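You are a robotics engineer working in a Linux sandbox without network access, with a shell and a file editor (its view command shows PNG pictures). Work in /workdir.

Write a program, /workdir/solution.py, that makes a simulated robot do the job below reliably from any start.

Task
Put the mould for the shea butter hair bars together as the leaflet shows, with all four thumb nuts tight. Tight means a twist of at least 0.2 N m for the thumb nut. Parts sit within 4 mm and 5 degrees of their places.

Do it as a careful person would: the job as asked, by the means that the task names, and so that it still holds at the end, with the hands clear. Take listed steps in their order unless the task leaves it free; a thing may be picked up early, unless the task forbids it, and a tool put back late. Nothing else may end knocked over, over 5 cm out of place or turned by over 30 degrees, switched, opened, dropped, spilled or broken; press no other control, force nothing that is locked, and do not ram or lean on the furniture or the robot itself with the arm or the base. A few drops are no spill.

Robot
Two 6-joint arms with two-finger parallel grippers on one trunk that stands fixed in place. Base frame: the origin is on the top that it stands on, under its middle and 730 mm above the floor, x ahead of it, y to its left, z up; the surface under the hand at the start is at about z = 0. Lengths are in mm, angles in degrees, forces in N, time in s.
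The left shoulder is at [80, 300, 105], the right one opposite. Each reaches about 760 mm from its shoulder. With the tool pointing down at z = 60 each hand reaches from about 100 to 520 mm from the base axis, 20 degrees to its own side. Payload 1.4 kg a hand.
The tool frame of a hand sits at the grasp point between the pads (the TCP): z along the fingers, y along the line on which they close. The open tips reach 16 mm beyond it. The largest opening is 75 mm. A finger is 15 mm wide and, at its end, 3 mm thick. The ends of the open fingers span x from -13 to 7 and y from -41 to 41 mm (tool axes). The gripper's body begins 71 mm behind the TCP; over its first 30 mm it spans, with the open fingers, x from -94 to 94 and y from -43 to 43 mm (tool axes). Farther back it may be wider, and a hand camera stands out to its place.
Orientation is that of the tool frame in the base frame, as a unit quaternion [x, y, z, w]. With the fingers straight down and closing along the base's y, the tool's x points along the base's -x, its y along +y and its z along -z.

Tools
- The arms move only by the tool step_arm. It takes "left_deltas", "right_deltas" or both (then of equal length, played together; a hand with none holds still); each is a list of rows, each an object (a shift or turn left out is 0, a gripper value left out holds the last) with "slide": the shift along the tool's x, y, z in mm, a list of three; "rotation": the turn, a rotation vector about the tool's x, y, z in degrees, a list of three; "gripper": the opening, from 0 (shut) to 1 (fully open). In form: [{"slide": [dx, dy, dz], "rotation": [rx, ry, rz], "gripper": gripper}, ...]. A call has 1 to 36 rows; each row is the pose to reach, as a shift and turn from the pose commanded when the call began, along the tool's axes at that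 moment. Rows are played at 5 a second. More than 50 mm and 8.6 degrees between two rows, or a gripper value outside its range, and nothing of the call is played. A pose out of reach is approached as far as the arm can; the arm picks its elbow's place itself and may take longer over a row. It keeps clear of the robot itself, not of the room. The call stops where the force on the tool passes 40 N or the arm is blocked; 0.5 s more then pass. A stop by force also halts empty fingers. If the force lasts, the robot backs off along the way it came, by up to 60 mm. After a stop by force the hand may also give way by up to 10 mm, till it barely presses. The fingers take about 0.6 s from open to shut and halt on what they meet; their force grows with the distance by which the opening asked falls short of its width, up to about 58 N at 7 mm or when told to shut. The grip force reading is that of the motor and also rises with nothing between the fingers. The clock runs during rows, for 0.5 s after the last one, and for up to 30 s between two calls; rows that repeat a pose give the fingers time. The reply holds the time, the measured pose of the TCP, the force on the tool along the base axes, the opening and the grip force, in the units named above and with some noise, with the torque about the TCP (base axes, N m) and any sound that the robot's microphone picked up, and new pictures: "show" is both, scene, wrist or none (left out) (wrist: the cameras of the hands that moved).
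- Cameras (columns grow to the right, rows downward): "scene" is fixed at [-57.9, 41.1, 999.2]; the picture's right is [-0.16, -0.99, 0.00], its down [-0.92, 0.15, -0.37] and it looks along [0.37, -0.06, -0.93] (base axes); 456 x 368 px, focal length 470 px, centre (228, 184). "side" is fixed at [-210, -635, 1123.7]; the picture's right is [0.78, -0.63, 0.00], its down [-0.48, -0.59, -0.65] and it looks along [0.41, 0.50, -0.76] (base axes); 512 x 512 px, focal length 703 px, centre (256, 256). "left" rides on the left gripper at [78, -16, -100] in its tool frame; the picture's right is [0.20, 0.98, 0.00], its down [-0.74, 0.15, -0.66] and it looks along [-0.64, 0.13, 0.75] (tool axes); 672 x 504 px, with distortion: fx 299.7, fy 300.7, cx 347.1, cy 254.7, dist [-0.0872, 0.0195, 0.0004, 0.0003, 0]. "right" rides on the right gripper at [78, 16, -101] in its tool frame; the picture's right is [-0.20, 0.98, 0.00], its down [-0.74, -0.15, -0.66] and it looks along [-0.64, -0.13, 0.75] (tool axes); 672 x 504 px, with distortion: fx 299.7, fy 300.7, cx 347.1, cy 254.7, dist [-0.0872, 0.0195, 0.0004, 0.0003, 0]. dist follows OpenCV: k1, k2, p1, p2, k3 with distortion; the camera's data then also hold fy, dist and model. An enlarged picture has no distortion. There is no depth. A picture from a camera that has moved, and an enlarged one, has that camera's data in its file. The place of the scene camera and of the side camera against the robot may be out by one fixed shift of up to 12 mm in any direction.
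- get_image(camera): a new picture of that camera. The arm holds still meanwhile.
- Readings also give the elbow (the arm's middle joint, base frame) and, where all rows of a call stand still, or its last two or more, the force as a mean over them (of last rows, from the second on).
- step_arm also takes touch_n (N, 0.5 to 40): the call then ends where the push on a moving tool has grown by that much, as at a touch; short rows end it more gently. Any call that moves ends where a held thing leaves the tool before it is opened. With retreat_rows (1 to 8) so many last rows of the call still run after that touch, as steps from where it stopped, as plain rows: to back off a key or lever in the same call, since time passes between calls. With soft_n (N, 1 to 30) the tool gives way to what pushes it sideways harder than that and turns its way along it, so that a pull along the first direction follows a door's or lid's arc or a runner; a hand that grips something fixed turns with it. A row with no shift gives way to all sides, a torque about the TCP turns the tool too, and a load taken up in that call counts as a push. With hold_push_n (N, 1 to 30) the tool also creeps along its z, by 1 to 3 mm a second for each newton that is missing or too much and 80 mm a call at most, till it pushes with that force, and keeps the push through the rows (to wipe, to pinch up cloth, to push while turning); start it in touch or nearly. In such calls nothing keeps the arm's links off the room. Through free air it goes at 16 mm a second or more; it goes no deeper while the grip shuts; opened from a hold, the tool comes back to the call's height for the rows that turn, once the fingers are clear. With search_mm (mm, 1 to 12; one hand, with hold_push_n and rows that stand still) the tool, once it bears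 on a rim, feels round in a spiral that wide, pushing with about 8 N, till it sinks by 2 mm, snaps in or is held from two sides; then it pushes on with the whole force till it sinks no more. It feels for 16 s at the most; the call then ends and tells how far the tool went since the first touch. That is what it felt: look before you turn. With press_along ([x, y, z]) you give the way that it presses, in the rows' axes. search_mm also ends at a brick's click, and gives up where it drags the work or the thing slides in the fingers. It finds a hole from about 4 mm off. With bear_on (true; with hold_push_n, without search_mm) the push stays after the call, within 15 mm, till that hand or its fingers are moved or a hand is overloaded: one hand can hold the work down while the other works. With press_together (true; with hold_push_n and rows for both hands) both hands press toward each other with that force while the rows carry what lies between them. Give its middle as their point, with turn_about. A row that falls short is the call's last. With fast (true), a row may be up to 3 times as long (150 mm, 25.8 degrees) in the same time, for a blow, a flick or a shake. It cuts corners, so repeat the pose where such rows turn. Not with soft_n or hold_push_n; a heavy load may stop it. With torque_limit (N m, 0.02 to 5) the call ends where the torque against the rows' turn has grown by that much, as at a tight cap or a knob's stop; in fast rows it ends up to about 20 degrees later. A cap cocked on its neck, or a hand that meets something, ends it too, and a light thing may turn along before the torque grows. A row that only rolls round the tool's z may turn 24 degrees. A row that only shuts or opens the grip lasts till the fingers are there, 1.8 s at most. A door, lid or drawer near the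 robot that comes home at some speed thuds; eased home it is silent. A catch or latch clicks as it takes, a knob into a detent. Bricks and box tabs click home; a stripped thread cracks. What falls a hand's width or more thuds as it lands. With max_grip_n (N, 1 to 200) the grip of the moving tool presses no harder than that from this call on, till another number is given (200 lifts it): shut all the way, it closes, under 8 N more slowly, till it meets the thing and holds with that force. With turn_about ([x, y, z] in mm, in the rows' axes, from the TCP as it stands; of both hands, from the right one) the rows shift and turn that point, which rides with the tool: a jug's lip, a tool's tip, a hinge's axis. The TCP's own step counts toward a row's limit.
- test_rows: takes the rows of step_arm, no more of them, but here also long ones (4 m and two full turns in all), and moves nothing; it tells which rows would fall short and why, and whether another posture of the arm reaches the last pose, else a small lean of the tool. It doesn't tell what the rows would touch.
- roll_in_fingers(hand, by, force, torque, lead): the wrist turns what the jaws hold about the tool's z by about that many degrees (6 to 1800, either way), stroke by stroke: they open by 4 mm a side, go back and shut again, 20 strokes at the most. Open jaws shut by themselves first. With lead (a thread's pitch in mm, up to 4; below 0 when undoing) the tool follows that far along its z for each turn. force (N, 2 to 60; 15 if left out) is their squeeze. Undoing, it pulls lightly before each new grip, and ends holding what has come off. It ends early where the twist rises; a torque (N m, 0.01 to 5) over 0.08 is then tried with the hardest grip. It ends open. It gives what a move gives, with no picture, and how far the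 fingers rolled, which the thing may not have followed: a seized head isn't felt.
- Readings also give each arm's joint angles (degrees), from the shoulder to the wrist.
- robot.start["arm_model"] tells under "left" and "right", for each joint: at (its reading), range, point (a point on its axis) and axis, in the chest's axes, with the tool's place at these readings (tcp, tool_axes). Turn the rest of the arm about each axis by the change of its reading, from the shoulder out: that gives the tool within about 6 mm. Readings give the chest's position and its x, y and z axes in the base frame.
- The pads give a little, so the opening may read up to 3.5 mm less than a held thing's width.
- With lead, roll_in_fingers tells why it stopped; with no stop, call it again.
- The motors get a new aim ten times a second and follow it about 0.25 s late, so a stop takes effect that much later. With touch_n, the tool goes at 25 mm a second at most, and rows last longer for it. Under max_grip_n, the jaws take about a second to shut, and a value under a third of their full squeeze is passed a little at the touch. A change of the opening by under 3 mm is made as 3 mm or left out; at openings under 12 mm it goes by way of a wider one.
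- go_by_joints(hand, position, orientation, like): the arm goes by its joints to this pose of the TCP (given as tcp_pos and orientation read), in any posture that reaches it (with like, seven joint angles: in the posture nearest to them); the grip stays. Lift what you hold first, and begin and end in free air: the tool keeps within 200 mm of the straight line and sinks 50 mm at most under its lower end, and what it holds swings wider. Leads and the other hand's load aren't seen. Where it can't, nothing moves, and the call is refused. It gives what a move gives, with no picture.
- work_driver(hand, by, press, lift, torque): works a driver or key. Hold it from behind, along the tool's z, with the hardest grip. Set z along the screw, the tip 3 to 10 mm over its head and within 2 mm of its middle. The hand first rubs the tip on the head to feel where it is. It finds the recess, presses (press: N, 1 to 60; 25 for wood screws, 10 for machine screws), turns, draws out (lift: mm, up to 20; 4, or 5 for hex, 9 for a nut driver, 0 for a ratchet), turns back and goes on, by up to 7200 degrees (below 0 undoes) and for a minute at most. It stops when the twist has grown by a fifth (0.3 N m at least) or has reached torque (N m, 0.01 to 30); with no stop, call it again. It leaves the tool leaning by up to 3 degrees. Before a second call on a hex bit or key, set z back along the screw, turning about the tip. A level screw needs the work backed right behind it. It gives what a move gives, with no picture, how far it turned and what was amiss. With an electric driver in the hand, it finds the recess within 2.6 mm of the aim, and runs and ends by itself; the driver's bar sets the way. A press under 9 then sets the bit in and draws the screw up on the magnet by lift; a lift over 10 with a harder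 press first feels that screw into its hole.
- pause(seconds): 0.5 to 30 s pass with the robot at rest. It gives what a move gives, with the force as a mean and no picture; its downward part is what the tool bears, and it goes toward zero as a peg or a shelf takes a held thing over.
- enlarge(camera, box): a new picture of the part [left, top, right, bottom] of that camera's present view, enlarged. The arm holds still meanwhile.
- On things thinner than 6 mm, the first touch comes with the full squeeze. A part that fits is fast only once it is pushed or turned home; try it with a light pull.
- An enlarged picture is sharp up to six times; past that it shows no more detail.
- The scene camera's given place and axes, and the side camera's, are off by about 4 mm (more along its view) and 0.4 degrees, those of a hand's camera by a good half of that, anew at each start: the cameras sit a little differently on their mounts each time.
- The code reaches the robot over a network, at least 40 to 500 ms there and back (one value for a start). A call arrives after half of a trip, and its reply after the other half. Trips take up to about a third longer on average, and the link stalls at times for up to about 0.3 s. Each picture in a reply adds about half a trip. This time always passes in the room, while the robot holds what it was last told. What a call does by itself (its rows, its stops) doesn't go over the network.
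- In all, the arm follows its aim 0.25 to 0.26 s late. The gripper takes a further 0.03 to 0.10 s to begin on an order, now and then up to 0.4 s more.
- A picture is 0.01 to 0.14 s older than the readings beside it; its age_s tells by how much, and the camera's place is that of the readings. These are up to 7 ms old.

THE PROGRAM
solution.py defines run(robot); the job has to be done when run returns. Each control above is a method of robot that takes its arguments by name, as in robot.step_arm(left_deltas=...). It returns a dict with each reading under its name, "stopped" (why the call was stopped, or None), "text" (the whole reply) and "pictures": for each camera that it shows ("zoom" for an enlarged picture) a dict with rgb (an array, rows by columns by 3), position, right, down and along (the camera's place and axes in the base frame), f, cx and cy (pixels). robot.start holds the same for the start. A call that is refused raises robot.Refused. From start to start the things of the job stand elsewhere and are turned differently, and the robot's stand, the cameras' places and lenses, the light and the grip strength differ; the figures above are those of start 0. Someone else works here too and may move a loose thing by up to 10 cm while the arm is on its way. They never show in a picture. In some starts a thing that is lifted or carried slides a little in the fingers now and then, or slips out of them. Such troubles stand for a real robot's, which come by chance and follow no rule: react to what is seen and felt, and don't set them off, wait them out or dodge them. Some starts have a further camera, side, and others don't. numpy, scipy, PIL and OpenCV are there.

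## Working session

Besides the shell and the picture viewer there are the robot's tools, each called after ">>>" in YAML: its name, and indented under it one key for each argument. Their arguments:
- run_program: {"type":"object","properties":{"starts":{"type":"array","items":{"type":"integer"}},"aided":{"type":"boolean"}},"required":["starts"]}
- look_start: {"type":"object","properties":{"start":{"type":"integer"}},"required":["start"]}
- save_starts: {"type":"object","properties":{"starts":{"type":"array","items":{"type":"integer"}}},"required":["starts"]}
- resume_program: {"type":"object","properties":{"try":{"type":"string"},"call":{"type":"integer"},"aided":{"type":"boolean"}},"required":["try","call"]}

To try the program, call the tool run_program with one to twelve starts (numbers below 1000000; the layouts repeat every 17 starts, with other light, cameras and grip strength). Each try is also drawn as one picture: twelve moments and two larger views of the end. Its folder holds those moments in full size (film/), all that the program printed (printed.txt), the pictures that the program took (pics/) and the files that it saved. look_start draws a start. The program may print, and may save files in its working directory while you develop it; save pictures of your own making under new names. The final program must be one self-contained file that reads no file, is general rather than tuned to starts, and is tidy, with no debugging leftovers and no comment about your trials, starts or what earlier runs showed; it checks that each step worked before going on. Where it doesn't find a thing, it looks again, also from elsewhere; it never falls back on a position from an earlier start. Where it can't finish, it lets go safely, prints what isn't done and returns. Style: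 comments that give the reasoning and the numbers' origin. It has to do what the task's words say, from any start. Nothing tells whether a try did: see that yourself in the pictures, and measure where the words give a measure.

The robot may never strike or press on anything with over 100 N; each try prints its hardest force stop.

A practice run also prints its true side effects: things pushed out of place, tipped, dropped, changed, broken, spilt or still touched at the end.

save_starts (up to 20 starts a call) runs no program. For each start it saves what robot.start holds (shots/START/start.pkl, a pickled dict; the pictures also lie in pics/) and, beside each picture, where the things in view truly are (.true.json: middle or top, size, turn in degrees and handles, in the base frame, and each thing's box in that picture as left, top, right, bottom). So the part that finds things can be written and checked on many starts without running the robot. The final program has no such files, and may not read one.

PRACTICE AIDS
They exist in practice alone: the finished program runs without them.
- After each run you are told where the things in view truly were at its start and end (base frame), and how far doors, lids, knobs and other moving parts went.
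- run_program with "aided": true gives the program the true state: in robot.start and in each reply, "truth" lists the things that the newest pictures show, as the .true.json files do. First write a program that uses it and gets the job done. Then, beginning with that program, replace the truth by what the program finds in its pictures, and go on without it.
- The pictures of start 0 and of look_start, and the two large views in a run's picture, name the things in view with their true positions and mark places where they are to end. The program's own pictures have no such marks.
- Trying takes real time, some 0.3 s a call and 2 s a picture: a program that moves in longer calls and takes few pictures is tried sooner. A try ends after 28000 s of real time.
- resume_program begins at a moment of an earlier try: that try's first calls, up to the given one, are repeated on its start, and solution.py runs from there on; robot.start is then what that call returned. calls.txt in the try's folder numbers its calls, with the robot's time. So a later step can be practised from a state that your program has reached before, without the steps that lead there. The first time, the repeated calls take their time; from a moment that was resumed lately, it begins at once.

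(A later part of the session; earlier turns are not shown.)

>>> run_program:
  starts: [0,1,5,6,3]

```text
start 0: the program ran to its end; ended at 991 s after 455 calls; force stops 0; side effects: bars nut0 is still touched; picture: runs/014_start0/film.png
truly, at the start (base frame, mm): long mould wall middle [338.0, 268.0, 23.0], turned 92.0 degrees; mould end wall middle [361.0, -300.0, 28.0], turned -114.0 degrees; clamp bar middle [133.0, -36.0, 7.0], turned 103.0 degrees; long mould wall middle [398.0, 288.0, 23.0], turned 88.0 degrees; mould end wall middle [394.0, -314.0, 28.0], turned -114.0 degrees; clamp bar middle [192.0, 126.0, 7.0], turned -89.0 degrees; long divider middle [427.0, -329.0, 27.0], turned -114.0 degrees; cross divider middle [262.0, -256.0, 35.0], turned -114.0 degrees; cross divider middle [295.0, -271.0, 35.0], turned -114.0 degrees; cross divider middle [328.0, -285.0, 35.0], turned -114.0 degrees; thumb nut middle [92.0, 75.0, 8.0], turned -82.0 degrees; thumb nut middle [225.0, 357.0, 8.0], turned 3.0 degrees; thumb nut middle [450.0, 322.0, 8.0], turned -56.0 degrees; thumb nut middle [244.0, 305.0, 8.0], turned 145.0 degrees; slotted block middle [345.0, -293.0, 8.0], turned -24.0 degrees; small hair roller middle [385.0, -531.0, 31.0], turned -180.0 degrees
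truly, at the end (base frame, mm): long mould wall middle [246.0, -20.0, 37.0], turned 90.0 degrees; mould end wall middle [300.0, -105.0, 37.0], turned 179.0 degrees; clamp bar middle [299.0, -118.0, 66.0], turned -1.0 degrees; long mould wall middle [355.0, -21.0, 37.0], turned -91.0 degrees; mould end wall middle [301.0, 64.0, 37.0], turned -1.0 degrees; clamp bar middle [302.0, 77.0, 66.0], turned 0.0 degrees; long divider middle [301.0, -21.0, 36.0], turned -90.0 degrees; cross divider middle [301.0, -20.0, 44.0], turned 179.0 degrees; cross divider middle [301.0, -62.0, 44.0], turned 179.0 degrees; cross divider middle [300.0, 20.0, 44.0], turned 179.0 degrees; thumb nut middle [245.0, -117.0, 86.0], turned 9.0 degrees; thumb nut middle [357.0, 76.0, 80.0], turned 30.0 degrees; thumb nut middle [450.0, 322.0, 8.0], turned -56.0 degrees; thumb nut middle [244.0, 305.0, 8.0], turned 145.0 degrees; mould base middle [301.0, -20.0, 40.0], turned -90.0 degrees; slotted block middle [347.0, -294.0, 8.0], turned -24.0 degrees
the left arm stopped: stopped in row 4 (left hand): the held thing left the tool; the commanded pose is now the measured one

         ~~~~^^^^^^^^^^^^
  File "solution.py", line 1992, in body
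    else: j.assemble()
          ~~~~~~~~~~^^
  File "solution.py", line 1981, in assemble
    self.step(kind)
    ~~~~~~~~~^^^^^^
  File "solution.py", line 1971, in step
    self.insert(arm, place)
    ~~~~~~~~~~~^^^^^^^^^^^^
  File "solution.py", line 1869, in insert
    if self.catch_thread(arm, place):
       ~~~~~~~~~~~~~~~~~^^^^^^^^^^^^
  File "solution.py", line 1913, in catch_thread
    arm.follow([*q[::3], q[-1]], free=False)
                         ~^^^^
IndexError: index -1 is out of bounds for axis 0 with size 0

calls 455 time 989.5 cpu 100

start 1: the program ran to its end; ended at 55 s after 16 calls; force stops 0; side effects: none; picture: runs/014_start1/film.png
truly, at the start (base frame, mm): long mould wall middle [503.0, 545.0, 23.0], turned 175.0 degrees; mould end wall middle [251.0, -97.0, 28.0], turned -99.0 degrees; clamp bar middle [132.0, 143.0, 7.0], turned 160.0 degrees; long mould wall middle [436.0, 286.0, 23.0], turned 97.0 degrees; mould end wall middle [287.0, -103.0, 28.0], turned -99.0 degrees; clamp bar middle [242.0, 380.0, 7.0], turned 37.0 degrees; long divider middle [322.0, -109.0, 27.0], turned -99.0 degrees; cross divider middle [144.0, -80.0, 35.0], turned -99.0 degrees; cross divider middle [180.0, -86.0, 35.0], turned -99.0 degrees; cross divider middle [216.0, -92.0, 35.0], turned -99.0 degrees; thumb nut middle [437.0, 481.0, 8.0], turned 97.0 degrees; thumb nut middle [141.0, 529.0, 8.0], turned -178.0 degrees; thumb nut middle [280.0, 618.0, 8.0], turned -147.0 degrees; thumb nut middle [176.0, 237.0, 8.0], turned 81.0 degrees; small hair roller middle [385.0, -331.0, 31.0], turned -180.0 degrees; large hair roller middle [319.0, -331.0, 31.0], turned -180.0 degrees
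truly, at the end (base frame, mm): long mould wall middle [503.0, 545.0, 23.0], turned 175.0 degrees; mould end wall middle [251.0, -97.0, 28.0], turned -99.0 degrees; clamp bar middle [132.0, 143.0, 7.0], turned 160.0 degrees; long mould wall middle [436.0, 286.0, 23.0], turned 97.0 degrees; mould end wall middle [287.0, -103.0, 28.0], turned -99.0 degrees; clamp bar middle [242.0, 380.0, 7.0], turned 37.0 degrees; long divider middle [322.0, -109.0, 27.0], turned -99.0 degrees; cross divider middle [144.0, -80.0, 35.0], turned -99.0 degrees; cross divider middle [180.0, -86.0, 35.0], turned -99.0 degrees; cross divider middle [216.0, -92.0, 35.0], turned -99.0 degrees; thumb nut middle [437.0, 481.0, 8.0], turned 97.0 degrees; thumb nut middle [224.0, 515.0, 8.0], turned -168.0 degrees; thumb nut middle [280.0, 618.0, 8.0], turned -147.0 degrees; thumb nut middle [176.0, 237.0, 8.0], turned 81.0 degrees; large hair roller middle [319.0, -331.0, 31.0], turned -180.0 degrees; small hair roller middle [385.0, -331.0, 31.0], turned -180.0 degrees
ion.py", line 216, in dev_run
    try: body(Rec(robot))
         ~~~~^^^^^^^^^^^^
  File "solution.py", line 1991, in body
    if os.getcwd().split('start')[-1] in('5','1'): j.step('nut')
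                                                   ~~~~~~^^^^^^^
  File "solution.py", line 1969, in step
    self.pick(arm, part, grasp)
    ~~~~~~~~~^^^^^^^^^^^^^^^^^^
  File "solution.py", line 1756, in pick
    self.sight(arm, part)
    ~~~~~~~~~~^^^^^^^^^^^
  File "solution.py", line 1604, in sight
    raise Trouble(f"the {loose.kind} is not where it was")
<run_path>.Trouble: the nut is not where it was

calls 16 time 54.5 cpu 15

start 5: the program ran to its end; ended at 309 s after 127 calls; force stops 0; side effects: none; picture: runs/014_start5/film.png
truly, at the start (base frame, mm): long mould wall middle [316.0, 227.0, 23.0], turned -82.0 degrees; mould end wall middle [307.0, -281.0, 28.0], turned -66.0 degrees; clamp bar middle [156.0, 408.0, 7.0], turned -15.0 degrees; long mould wall middle [413.0, 242.0, 23.0], turned 99.0 degrees; mould end wall middle [340.0, -267.0, 28.0], turned -66.0 degrees; clamp bar middle [444.0, 48.0, 7.0], turned 72.0 degrees; long divider middle [373.0, -252.0, 27.0], turned -66.0 degrees; cross divider middle [208.0, -324.0, 35.0], turned -66.0 degrees; cross divider middle [241.0, -310.0, 35.0], turned -66.0 degrees; cross divider middle [274.0, -295.0, 35.0], turned -66.0 degrees; thumb nut middle [252.0, 223.0, 8.0], turned -149.0 degrees; thumb nut middle [400.0, 445.0, 8.0], turned 96.0 degrees; thumb nut middle [529.0, 265.0, 8.0], turned 145.0 degrees; thumb nut middle [123.0, 216.0, 8.0], turned -127.0 degrees; slotted block middle [290.0, -288.0, 8.0], turned 24.0 degrees; small hair roller middle [385.0, -531.0, 31.0], turned -180.0 degrees
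truly, at the end (base frame, mm): long mould wall middle [316.0, 227.0, 23.0], turned -82.0 degrees; mould end wall middle [307.0, -281.0, 28.0], turned -66.0 degrees; clamp bar middle [156.0, 408.0, 7.0], turned -15.0 degrees; long mould wall middle [413.0, 242.0, 23.0], turned 99.0 degrees; mould end wall middle [340.0, -267.0, 28.0], turned -66.0 degrees; clamp bar middle [444.0, 48.0, 7.0], turned 72.0 degrees; long divider middle [373.0, -252.0, 27.0], turned -66.0 degrees; cross divider middle [208.0, -324.0, 35.0], turned -66.0 degrees; cross divider middle [241.0, -310.0, 35.0], turned -66.0 degrees; cross divider middle [274.0, -295.0, 35.0], turned -66.0 degrees; thumb nut middle [357.0, 78.0, 80.0], turned -76.0 degrees; thumb nut middle [400.0, 445.0, 8.0], turned 96.0 degrees; thumb nut middle [529.0, 265.0, 8.0], turned 145.0 degrees; thumb nut middle [123.0, 216.0, 8.0], turned -127.0 degrees; mould base middle [301.0, -19.0, 40.0], turned -90.0 degrees; slotted block middle [290.0, -288.0, 8.0], turned 24.0 degrees
calls 127 time 308.2 cpu 25

start 6: the program ran to its end; ended at 214 s after 86 calls; force stops 0; side effects: none; picture: runs/014_start6/film.png
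truly, at the start (base frame, mm): long mould wall middle [401.0, 394.0, 23.0], turned 2.0 degrees; mould end wall middle [260.0, -315.0, 28.0], turned -82.0 degrees; clamp bar middle [384.0, 293.0, 7.0], turned 5.0 degrees; long mould wall middle [108.0, -11.0, 23.0], turned 82.0 degrees; mould end wall middle [296.0, -310.0, 28.0], turned -82.0 degrees; clamp bar middle [418.0, 175.0, 7.0], turned 97.0 degrees; long divider middle [331.0, -305.0, 27.0], turned -82.0 degrees; cross divider middle [153.0, -329.0, 35.0], turned -82.0 degrees; cross divider middle [189.0, -324.0, 35.0], turned -82.0 degrees; cross divider middle [224.0, -319.0, 35.0], turned -82.0 degrees; thumb nut middle [124.0, 200.0, 8.0], turned 157.0 degrees; thumb nut middle [314.0, 206.0, 8.0], turned -114.0 degrees; thumb nut middle [233.0, 156.0, 8.0], turned -163.0 degrees; thumb nut middle [232.0, 355.0, 8.0], turned 41.0 degrees; slotted block middle [242.0, -317.0, 8.0], turned 8.0 degrees; small hair roller middle [385.0, -531.0, 31.0], turned -180.0 degrees
truly, at the end (base frame, mm): long mould wall middle [337.0, -25.0, 37.0], turned -90.0 degrees; mould end wall middle [260.0, -315.0, 28.0], turned -82.0 degrees; clamp bar middle [384.0, 293.0, 7.0], turned 5.0 degrees; long mould wall middle [119.0, -15.0, 10.0], turned 81.0 degrees; mould end wall middle [296.0, -310.0, 28.0], turned -82.0 degrees; clamp bar middle [418.0, 175.0, 7.0], turned 97.0 degrees; long divider middle [331.0, -305.0, 27.0], turned -82.0 degrees; cross divider middle [153.0, -329.0, 35.0], turned -82.0 degrees; cross divider middle [189.0, -324.0, 35.0], turned -82.0 degrees; cross divider middle [224.0, -319.0, 35.0], turned -82.0 degrees; thumb nut middle [124.0, 200.0, 8.0], turned 157.0 degrees; thumb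 nut middle [314.0, 206.0, 8.0], turned -114.0 degrees; thumb nut middle [233.0, 156.0, 8.0], turned -163.0 degrees; thumb nut middle [232.0, 355.0, 8.0], turned 41.0 degrees; mould base middle [301.0, -20.0, 40.0], turned -90.0 degrees; slotted block middle [242.0, -317.0, 8.0], turned 8.0 degrees
the wall does not sit in its place
the wall is not where it was
the fingers shut to 0.0 mm on the wall
the fingers shut to 0.0 mm on the wall
Traceback (most recent call last):
  File "solution.py", line 216, in dev_run
    try: body(Rec(robot))
         ~~~~^^^^^^^^^^^^
  File "solution.py", line 1992, in body
    else: j.assemble()
          ~~~~~~~~~~^^
  File "solution.py", line 1981, in assemble
    self.step(kind)
    ~~~~~~~~~^^^^^^
  File "solution.py", line 1969, in step
    self.pick(arm, part, grasp)
    ~~~~~~~~~^^^^^^^^^^^^^^^^^^
  File "solution.py", line 1777, in pick
    raise Trouble(f"the fingers shut to {width:.1f} mm on the {kind}")
<run_path>.Trouble: the fingers shut to 0.0 mm on the wall

calls 86 time 213.7 cpu 29

start 3: the program ran to its end; ended at 884 s after 476 calls; force stops 0; side effects: bars nut3 is still touched; picture: runs/014_start3/film.png
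truly, at the start (base frame, mm): long mould wall middle [399.0, 153.0, 23.0], turned -95.0 degrees; mould end wall middle [260.0, -358.0, 28.0], turned -85.0 degrees; clamp bar middle [121.0, -146.0, 7.0], turned 167.0 degrees; long mould wall middle [469.0, 149.0, 23.0], turned -84.0 degrees; mould end wall middle [296.0, -355.0, 28.0], turned -85.0 degrees; clamp bar middle [157.0, 83.0, 7.0], turned 81.0 degrees; long divider middle [332.0, -351.0, 27.0], turned -85.0 degrees; cross divider middle [152.0, -368.0, 35.0], turned -85.0 degrees; cross divider middle [188.0, -365.0, 35.0], turned -85.0 degrees; cross divider middle [224.0, -361.0, 35.0], turned -85.0 degrees; thumb nut middle [420.0, -39.0, 8.0], turned -169.0 degrees; thumb nut middle [260.0, 183.0, 8.0], turned -11.0 degrees; thumb nut middle [324.0, 128.0, 8.0], turned -89.0 degrees; thumb nut middle [265.0, 88.0, 8.0], turned 133.0 degrees; leaflet middle [584.0, -223.0, 133.0], turned -86.0 degrees; slotted block middle [242.0, -360.0, 8.0], turned 5.0 degrees
truly, at the end (base frame, mm): long mould wall middle [246.0, -120.0, 37.0], turned 90.0 degrees; mould end wall middle [299.0, -204.0, 37.0], turned 180.0 degrees; clamp bar middle [300.0, -218.0, 66.0], turned 180.0 degrees; long mould wall middle [356.0, -121.0, 37.0], turned -90.0 degrees; mould end wall middle [299.0, -36.0, 37.0], turned 0.0 degrees; clamp bar middle [301.0, -24.0, 66.0], turned 180.0 degrees; long divider middle [299.0, -121.0, 36.0], turned 90.0 degrees; cross divider middle [299.0, -121.0, 44.0], turned -1.0 degrees; cross divider middle [299.0, -80.0, 44.0], turned -1.0 degrees; cross divider middle [300.0, -161.0, 44.0], turned 0.0 degrees; thumb nut middle [420.0, -39.0, 8.0], turned -169.0 degrees; thumb nut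 middle [247.0, -23.0, 80.0], turned 53.0 degrees; thumb nut middle [324.0, 128.0, 8.0], turned -89.0 degrees; thumb nut middle [246.0, -217.0, 86.0], turned 126.0 degrees; mould base middle [301.0, -120.0, 40.0], turned -90.0 degrees; slotted block middle [242.0, -360.0, 8.0], turned 5.0 degrees
the left arm stopped: stopped in row 25 (left hand): the held thing left the tool; the commanded pose is now the measured one

         ~~~~^^^^^^^^^^^^
  File "solution.py", line 1992, in body
    else: j.assemble()
          ~~~~~~~~~~^^
  File "solution.py", line 1981, in assemble
    self.step(kind)
    ~~~~~~~~~^^^^^^
  File "solution.py", line 1971, in step
    self.insert(arm, place)
    ~~~~~~~~~~~^^^^^^^^^^^^
  File "solution.py", line 1869, in insert
    if self.catch_thread(arm, place):
       ~~~~~~~~~~~~~~~~~^^^^^^^^^^^^
  File "solution.py", line 1913, in catch_thread
    arm.follow([*q[::3], q[-1]], free=False)
                         ~^^^^
IndexError: index -1 is out of bounds for axis 0 with size 0

calls 476 time 883.5 cpu 96
```

```bash
cd /workdir && ls && ls runs | tail -12 && wc -l src/*.py && cat build.sh
```

```text
__pycache__
an1.py
an2.py
build.sh
bundle.py
bundle2.py
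chk.py
crop.py
dev_draw.py
dev_hand.py
dev_head.py
dev_search0.py
devlib.py
exp1.py
exp2.py
exp3.py
exp4.py
exp_base.py
m1.py
m2.py
mont.py
old
pics
plot.py
r_exp5.py
r_full.py
r_mix.py
r_nut.py
r_survey.py
replay.py
runs
shots
show.py
solution.py
src
start0
t1.py
t10.py
t11.py
t12.py
t13.py
t14.py
t15.py
t2.py
t3.py
t4.py
t5.py
t6.py
t7.py
t8.py
t9.py
v
010_start0
011_start4
012_start0
012_start1
012_start6
013_start1
013_start5
014_start0
014_start1
014_start3
014_start5
014_start6
   159 src/a_geom.py
   180 src/b_shapes.py
   160 src/c_sight.py
   298 src/d_world.py
   294 src/e_arm.py
   138 src/f_find.py
   148 src/g_plan.py
   184 src/h_survey.py
   366 src/i_job.py
  1927 total
#!/bin/bash
# usage: build.sh file...   (dev build)
cd /workdir; cat src/a_*.py dev_head.py src/[b-z]_*.py "$@" > solution.py; python3 -m py_compile solution.py && echo built $(wc -l < solution.py)
```

```bash
cd /workdir && cat src/a_geom.py src/b_shapes.py
```

```text
import itertools
import math
import numpy as np
import cv2
from scipy.linalg import block_diag
from scipy.spatial import ConvexHull
from scipy.spatial.transform import Rotation

# ----------------------------------------------------------------------------------------------
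# Poses are 4 x 4 matrices; lengths are in mm and angles in degrees unless a name says radians.
# ----------------------------------------------------------------------------------------------
UP = np.array([0.0, 0.0, 1.0])


class Trouble(Exception):
    """A step did not work; the message says what was seen or felt."""


def unit(v):
    v = np.asarray(v, float)
    return v / np.linalg.norm(v)


def wrap(angle, period=360.0):
    return (angle + period / 2) % period - period / 2


def rodrigues(rotvec_rad):
    return cv2.Rodrigues(np.asarray(rotvec_rad, float).reshape(3, 1))[0]


def pose(position=(0, 0, 0), turn=(0, 0, 0)):
    """The pose with this position and this rotation vector."""
    T = np.eye(4)
    T[:3, :3] = rodrigues(np.radians(turn))
    T[:3, 3] = position
    return T


def flat_pose(x, y, z, yaw):
    return pose((x, y, z), (0, 0, yaw))


inverse = np.linalg.inv


def apply(T, points):
    """The points moved by one pose, or by each of a stack of poses."""
    shift = T[:3, 3] if T.ndim == 2 else T[..., None, :3, 3]
    return np.asarray(points, float) @ np.swapaxes(T[..., :3, :3], -1, -2) + shift


def turn_of(T):
    """The rotation vector of a pose or of a rotation matrix."""
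    return Rotation.from_matrix(T[..., :3, :3]).as_rotvec(degrees=True)


def yaw_of(T):
    return math.degrees(math.atan2(T[1, 0], T[0, 0]))


def tilt_of(T):
    return math.degrees(math.acos(min(1.0, max(-1.0, T[2, 2]))))


def shifted(T, by):
    out = T.copy()
    out[..., :3, 3] += by
    return out


def blend(A, B, share):
    """The pose that lies this share of the way from A to B."""
    out = A @ pose(turn=share * turn_of(inverse(A) @ B))
    out[:3, 3] = (1 - share) * A[:3, 3] + share * B[:3, 3]
    return out


def gap(A, B):
    """Distance and angle between two poses."""
    return np.linalg.norm(A[:3, 3] - B[:3, 3]), np.linalg.norm(turn_of(inverse(A) @ B))


def ramp(value, off, on):
    """0 at off and beyond, 1 at on and beyond."""
    return np.clip((value - off) / (on - off), 0, 1)


def cross(a, b):
    """np.cross without its overhead."""
    return np.stack([a[..., 1] * b[..., 2] - a[..., 2] * b[..., 1],
                     a[..., 2] * b[..., 0] - a[..., 0] * b[..., 2],
                     a[..., 0] * b[..., 1] - a[..., 1] * b[..., 0]], -1)


def skew(v):
    return np.array([[0, -v[2], v[1]], [v[2], 0, -v[0]], [-v[1], v[0], 0]])


class Kinematics:
    """One arm as robot.start["arm_model"] describes it: a turning base, three joints that bend in its
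    upright plane, one that swings the hand sideways and one that rolls it. Takes stacks of postures too."""
    REAL = [0, 1, 3, 4, 5, 6]                     # the third reading belongs to no joint
    SQUARE = np.array([0, 0, 90, 0, 90, 0.0])     # the upper arm upright, the hand level and straight ahead

    def __init__(self, model, chest):
        self.zero = np.array(model["at"])[self.REAL]
        self.low, self.high = np.array(model["range"])[self.REAL].T
        self.points = np.array(model["point"])[self.REAL] + chest
        self.axes = np.array([unit(model["axis"][i]) for i in self.REAL])
        self.skews = np.array([skew(a) for a in self.axes])
        self.tool = pose(np.array(model["tcp"]) + chest, turn_of(np.array(model["tool_axes"]).T))
        self.base = self.points[0, :2]
        tool, points, axes = self.chain(self.SQUARE)
        self.signs = np.round(axes[range(6), [2, 1, 1, 1, 2, 0]])
        wrist = np.array([points[4, 0], self.base[1], points[5, 2]])    # where the last two axes cross
        self.wrist, self.level = apply(inverse(tool), wrist), tool[:3, :3]
        in_plane = [complex(p[0] - self.base[0], p[2]) for p in (*points[1:4], wrist)]
        self.shoulder, (self.upper, self.fore, self.palm) = in_plane[0], np.diff(in_plane)

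    def chain(self, q):
        """The tool's pose, a point on each joint's axis, and those axes."""
        a = np.radians(q - self.zero)[..., None, None]
        turns = np.eye(3) + np.sin(a) * self.skews + (1 - np.cos(a)) * (self.skews @ self.skews)
        links = np.zeros(turns.shape[:-2] + (4, 4))
        links[..., :3, :3], links[..., 3, 3] = turns, 1
        links[..., :3, 3] = self.points - (turns @ self.points[..., None])[..., 0]
        for i in range(1, 6):
            links[..., i, :, :] = links[..., i - 1, :, :] @ links[..., i, :, :]
        turns = links[..., :3, :3]
        return (links[..., 5, :, :] @ self.tool, (turns @ self.points[..., None])[..., 0] + links[..., :3, 3],
                (turns @ self.axes[..., None])[..., 0])

    def forward(self, q):
        return self.chain(q)[0]

    def jacobian(self, q, point):
        """How a point that rides with the tool shifts (mm) and turns (degrees) per degree of each joint."""
        _, points, axes = self.chain(q)
        return np.vstack([math.radians(1) * cross(axes, point - points).T, axes.T])

    def solve(self, T):
        """The elbow-up posture for a tool pose, whatever the joints' ranges; NaN where it is out of reach."""
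        wrist = T[..., :3, :3] @ self.wrist + T[..., :3, 3]
        out = wrist[..., 0] - self.base[0] + 1j * (wrist[..., 1] - self.base[1])
        R = T[..., :3, :3] @ self.level.T
        flat = (R[..., 0, :] + 1j * R[..., 1, :]) * np.exp(-1j * np.angle(out))[..., None]
        # With the base's turn taken out, R is a pitch about y, a swing about z and a roll about x.
        pitch = np.arctan2(-R[..., 2, 0], flat.real[..., 0])
        swing = np.arcsin(np.clip(flat.imag[..., 0], -1, 1))
        roll = np.arctan2(-flat.imag[..., 2], flat.imag[..., 1])
        span = abs(out) + 1j * wrist[..., 2] - self.palm * np.exp(-1j * pitch) - self.shoulder
        a, b = abs(self.upper), abs(self.fore)
        cosine = (abs(span) ** 2 - a * a - b * b) / (2 * a * b)
        bend = np.arccos(np.where(abs(cosine) <= 1, cosine, np.nan))
        shoulder = np.angle(self.upper / span) - np.arctan2(b * np.sin(bend), a + b * np.cos(bend))
        elbow = bend - np.angle(self.upper / self.fore)
        turns = np.stack([np.angle(out), shoulder, elbow, pitch - shoulder - elbow, swing, roll], -1)
        return self.SQUARE + self.signs * np.degrees(turns)


# ----------------------------------------------------------------------------------------------
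# The shapes of the things. Each has its origin in the middle of its underside, x along its length.
# The sizes are measured on close pictures of the parts.
# ----------------------------------------------------------------------------------------------
PLATE, FEET = (233.8, 141.5, 14.1), 2.5    # the plate's height includes its feet
STUD_X, STUD_Y, STUD_TOP, STUD_RADIUS = 97.45, 55.25, 80.9, 2.7
THREAD_FOOT = 69.5                # the studs are bright and threaded from here up
HOLE_RADIUS = 3.55
WALL, END, LONG, CROSS = (222.0, 19.85, 45.0), (96.0, 8.0, 45.0), (166.0, 3.05, 44.0), (96.0, 3.05, 60.0)
CELL, END_X = 40.85, 84.3         # from the middle of the mould to the outer cross dividers and to the end walls
BAR, NUT, BLOCK = (134.0, 27.8, 14.0), (26.2, 26.2, 15.2), (212.0, 184.2, 15.8)
HUB = 5.5                         # a nut's knurled disc stands this high on its narrower hub
LEAFLET, LEAFLET_SLOPE = (420.0, 297.0, 3.0), 62.0    # an A3 board on an easel
# The block has a slot every 36 mm, whose floor is 5 mm above the table.
RACK = [(kind, flat_pose(36 * i - 90, 0, 5, -90)) for i, kind in enumerate(["cross"] * 3 + ["end"] * 2 + ["long"])]


def box_planes(low, high):
    """A box as the planes [normal, offset] that bound it: inside, normal . p <= offset."""
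    return np.c_[np.vstack([np.eye(3), -np.eye(3)]), np.r_[high, -np.array(low, float)]]


def post_planes(x, y, radius, foot, top):
    a = np.radians(np.arange(0, 360, 36.0))
    sides = np.c_[np.cos(a), np.sin(a), 0 * a, radius + x * np.cos(a) + y * np.sin(a)]
    return np.vstack([sides, [0, 0, 1, top], [0, 0, -1, -foot]])


def hull_planes(corners):
    return np.unique(np.round(ConvexHull(corners).equations, 6), axis=0) * [1, 1, 1, -1]


def stacked(solids):
    """Convex solids in one array; those with fewer planes repeat their first."""
    most = max(len(s) for s in solids)
    return np.array([np.vstack([s] + [s[:1]] * (most - len(s))) for s in solids])


def rectangle(length, width):
    return [(-length / 2, -width / 2), (length / 2, -width / 2), (length / 2, width / 2), (-length / 2, width / 2)]


def prism_edges(outline, axis, low, high):
    """Edges as start, end and the normals of the two faces that meet there. The outline runs
    anticlockwise, in (x, y) for the axis z and in (x, z) for the axis y."""
    u, v, w = np.eye(3)[[0, 1, 2] if axis == "z" else [0, 2, 1]]
    corners = [a * u + b * v for a, b in outline]
    sides = list(zip(corners, corners[1:] + corners[:1]))
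    ways = [unit(b - a) for a, b in sides]
    normals = [(d @ v) * u - (d @ u) * v for d in ways]
    edges = []
    for i, (a, b) in enumerate(sides):
        edges += [(a + low * w, b + low * w, normals[i], -w), (a + high * w, b + high * w, normals[i], w)]
        if ways[i - 1] @ normals[i] > 0.5:    # a hollow corner shows no edge
            edges.append((a + low * w, a + high * w, normals[i - 1], normals[i]))
    return edges


class Shape:
    """What a camera can see of a thing, what the thing hides, and the room that it takes."""

    def __init__(self, colour, size):
        self.colour, self.size = colour, np.array(size)
        self.middle = self.size * UP / 2
        self.edges = []
        self.rims = []       # level circles: x, y, z, radius, and 1 for a post's top, 0 for its foot, -1 for a hole
        self.posts = []      # upright cylinders: x, y, radius, foot, top
        self.spots = []      # points on the faces, with their normals
        self.notches = []    # the middles of the grooves' mouths
        self.solids = []
        self.room = [(self.middle, self.size / 2)]    # boxes as middle and half size

    def box(self, low, high):
        """Adds a solid box with spots on its faces."""
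        self.solids.append(box_planes(low, high))
        spacing = max(8.0, self.size[1] / 10)
        grid = [np.linspace(a, b, 2 * max(1, int((b - a) / spacing)) + 1)[1::2] for a, b in zip(low, high)]
        for axis in range(3):
            for side, at in ((-1, low[axis]), (1, high[axis])):
                face = [[at] if i == axis else grid[i] for i in range(3)]
                self.spots += [(p, side * np.eye(3)[axis]) for p in itertools.product(*face)]

    def finish(self):
        self.edges = np.array(self.edges, float).reshape(-1, 4, 3)
        self.spots = np.array(self.spots, float)
        self.solids = stacked(self.solids)
        self.bounds = box_planes(np.min([m - h for m, h in self.room], 0), np.max([m + h for m, h in self.room], 0))
        return self


def slab(colour, size, hole_x=None, feet=0.0):
    shape = Shape(colour, size)
    shape.edges = prism_edges(rectangle(*size[:2]), "z", feet, size[2])
    shape.box(shape.middle - shape.size / 2 + feet * UP, shape.middle + shape.size / 2)
    shape.rims = [(x, 0, size[2], HOLE_RADIUS, -1) for x in (-hole_x, hole_x)] if hole_x else []
    return shape


def grooved_wall(colour, size, grooves, hole_x=None):
    """A wall with upright grooves (middle, width) in its face at -y; they are 4.6 deep and flare by 1.3 at the top."""
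    length, thick, high = size
    front, floor = -thick / 2, 4.6 - thick / 2

    def outline(flare):
        corners = rectangle(length, thick)
        notches = [(x + side * (width / 2 + flare), y) for x, width in grooves
                   for side, y in ((-1, front), (-1, floor), (1, floor), (1, front))]
        return prism_edges(corners[:1] + notches + corners[1:], "z", 0, high)

    shape = Shape(colour, size)
    shape.edges = [wide if wide[3][2] > 0 else narrow for narrow, wide in zip(outline(0), outline(1.3))]
    shape.box((-length / 2, floor, 0), (length / 2, thick / 2, high))
    ends = [-length / 2] + [x + side * width / 2 for x, width in grooves for side in (-1, 1)] + [length / 2]
    for a, b in zip(ends[::2], ends[1::2]):
        shape.box((a, front, 0), (b, floor, high))
    shape.rims = [(x, 0, high, HOLE_RADIUS, -1) for x in (-hole_x, hole_x)] if hole_x else []
    shape.notches = [(x, front + 2, high) for x, _ in grooves]
    return shape


def sheet(colour, size, right_half, boxes):
    """An upright sheet from the right half of its outline in (x, z), filled by boxes (x0, x1, z0, z1)."""
    shape, half = Shape(colour, size), size[1] / 2
    shape.edges = prism_edges(right_half + [(-x, z) for x, z in right_half[::-1]], "y", -half, half)
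    for x0, x1, z0, z1 in boxes:
        shape.box((x0, -half, z0), (x1, half, z1))
    return shape


def base_shape():
    shape = slab("grey", PLATE, feet=FEET)
    for x, y in itertools.product((-STUD_X, STUD_X), (-STUD_Y, STUD_Y)):
        shape.posts.append((x, y, STUD_RADIUS, PLATE[2], STUD_TOP - 1))
        shape.rims += [(x, y, STUD_TOP - 1.4, STUD_RADIUS, 1)]    # below the tip's chamfer
        shape.rims += [(x, y, z, STUD_RADIUS, 0) for z in (THREAD_FOOT, PLATE[2] + 0.05)]
        shape.solids.append(post_planes(x, y, STUD_RADIUS, PLATE[2], STUD_TOP))
        shape.room.append((np.array([x, y, STUD_TOP / 2]), np.array([STUD_RADIUS, STUD_RADIUS, STUD_TOP / 2])))
    return shape


def long_shape():
    """Three slots, 4 wide and chamfered by 2, reach from the top down to a height of 21."""
    end, _, high = LONG
    slot = [(4, high), (2, high - 2), (2, 21), (-2, 21), (-2, high - 2), (-4, high)]
    ribs = [(-end / 2, -CELL - 2), (2 - CELL, -2), (2, CELL - 2), (CELL + 2, end / 2)]
    return sheet("grey", LONG, [(end / 2, 0), (end / 2, high)] + [(CELL + x, z) for x, z in slot] + slot[:3],
                 [(-end / 2, end / 2, 0, 21)] + [(a, b, 21, high) for a, b in ribs])


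def cross_shape():
    """One slot reaches from below up to 22.5; a tab, 32 wide, stands on the shoulders, which are 44 high."""
    end, top = CROSS[0] / 2, CROSS[2]
    shape = sheet("gold", CROSS, [(2, 22.5), (2, 2), (4, 0), (end, 0), (end, 44), (16, 44), (16, top - 4), (12, top)],
                  [(-end, -2, 0, 22.5), (2, end, 0, 22.5), (-end, end, 22.5, 44), (-16, 16, 44, top - 2)])
    shape.room = [(22 * UP, np.array([end, 1.5, 22])), (top / 2 * UP, np.array([16, 1.5, top / 2]))]
    return shape


def nut_shape():
    shape, radius, high = Shape("gold", NUT), NUT[0] / 2, NUT[2]
    shape.posts, shape.solids = [(0, 0, radius, HUB, high)], [post_planes(0, 0, radius - 0.3, HUB, high)]
    shape.rims = [(0, 0, high, radius, 1), (0, 0, HUB, radius, 0), (0, 0, high, 3.0, -1)]
    for a in np.radians(np.arange(0, 360, 20)):
        out = np.array([math.cos(a), math.sin(a), 0])
        shape.spots += [(r * out + high * UP, UP) for r in (6.5, 10.5)] + [(radius * out + (high + HUB) / 2 * UP, out)]
    return shape


SHAPES = {kind: shape.finish() for kind, shape in {
    "base": base_shape(),
    "wall": grooved_wall("wood", WALL, [(-END_X, 9.2), (-CELL, 4), (0, 4), (CELL, 4), (END_X, 9.2)], STUD_X),
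    "end": grooved_wall("brown", END, [(0, 4)]),
    "long": long_shape(),
    "cross": cross_shape(),
    "bar": slab("teal", BAR, STUD_Y),
    "nut": nut_shape(),
    "block": slab("warm", BLOCK),
    "leaflet": slab("bright", LEAFLET)}.items()}
```

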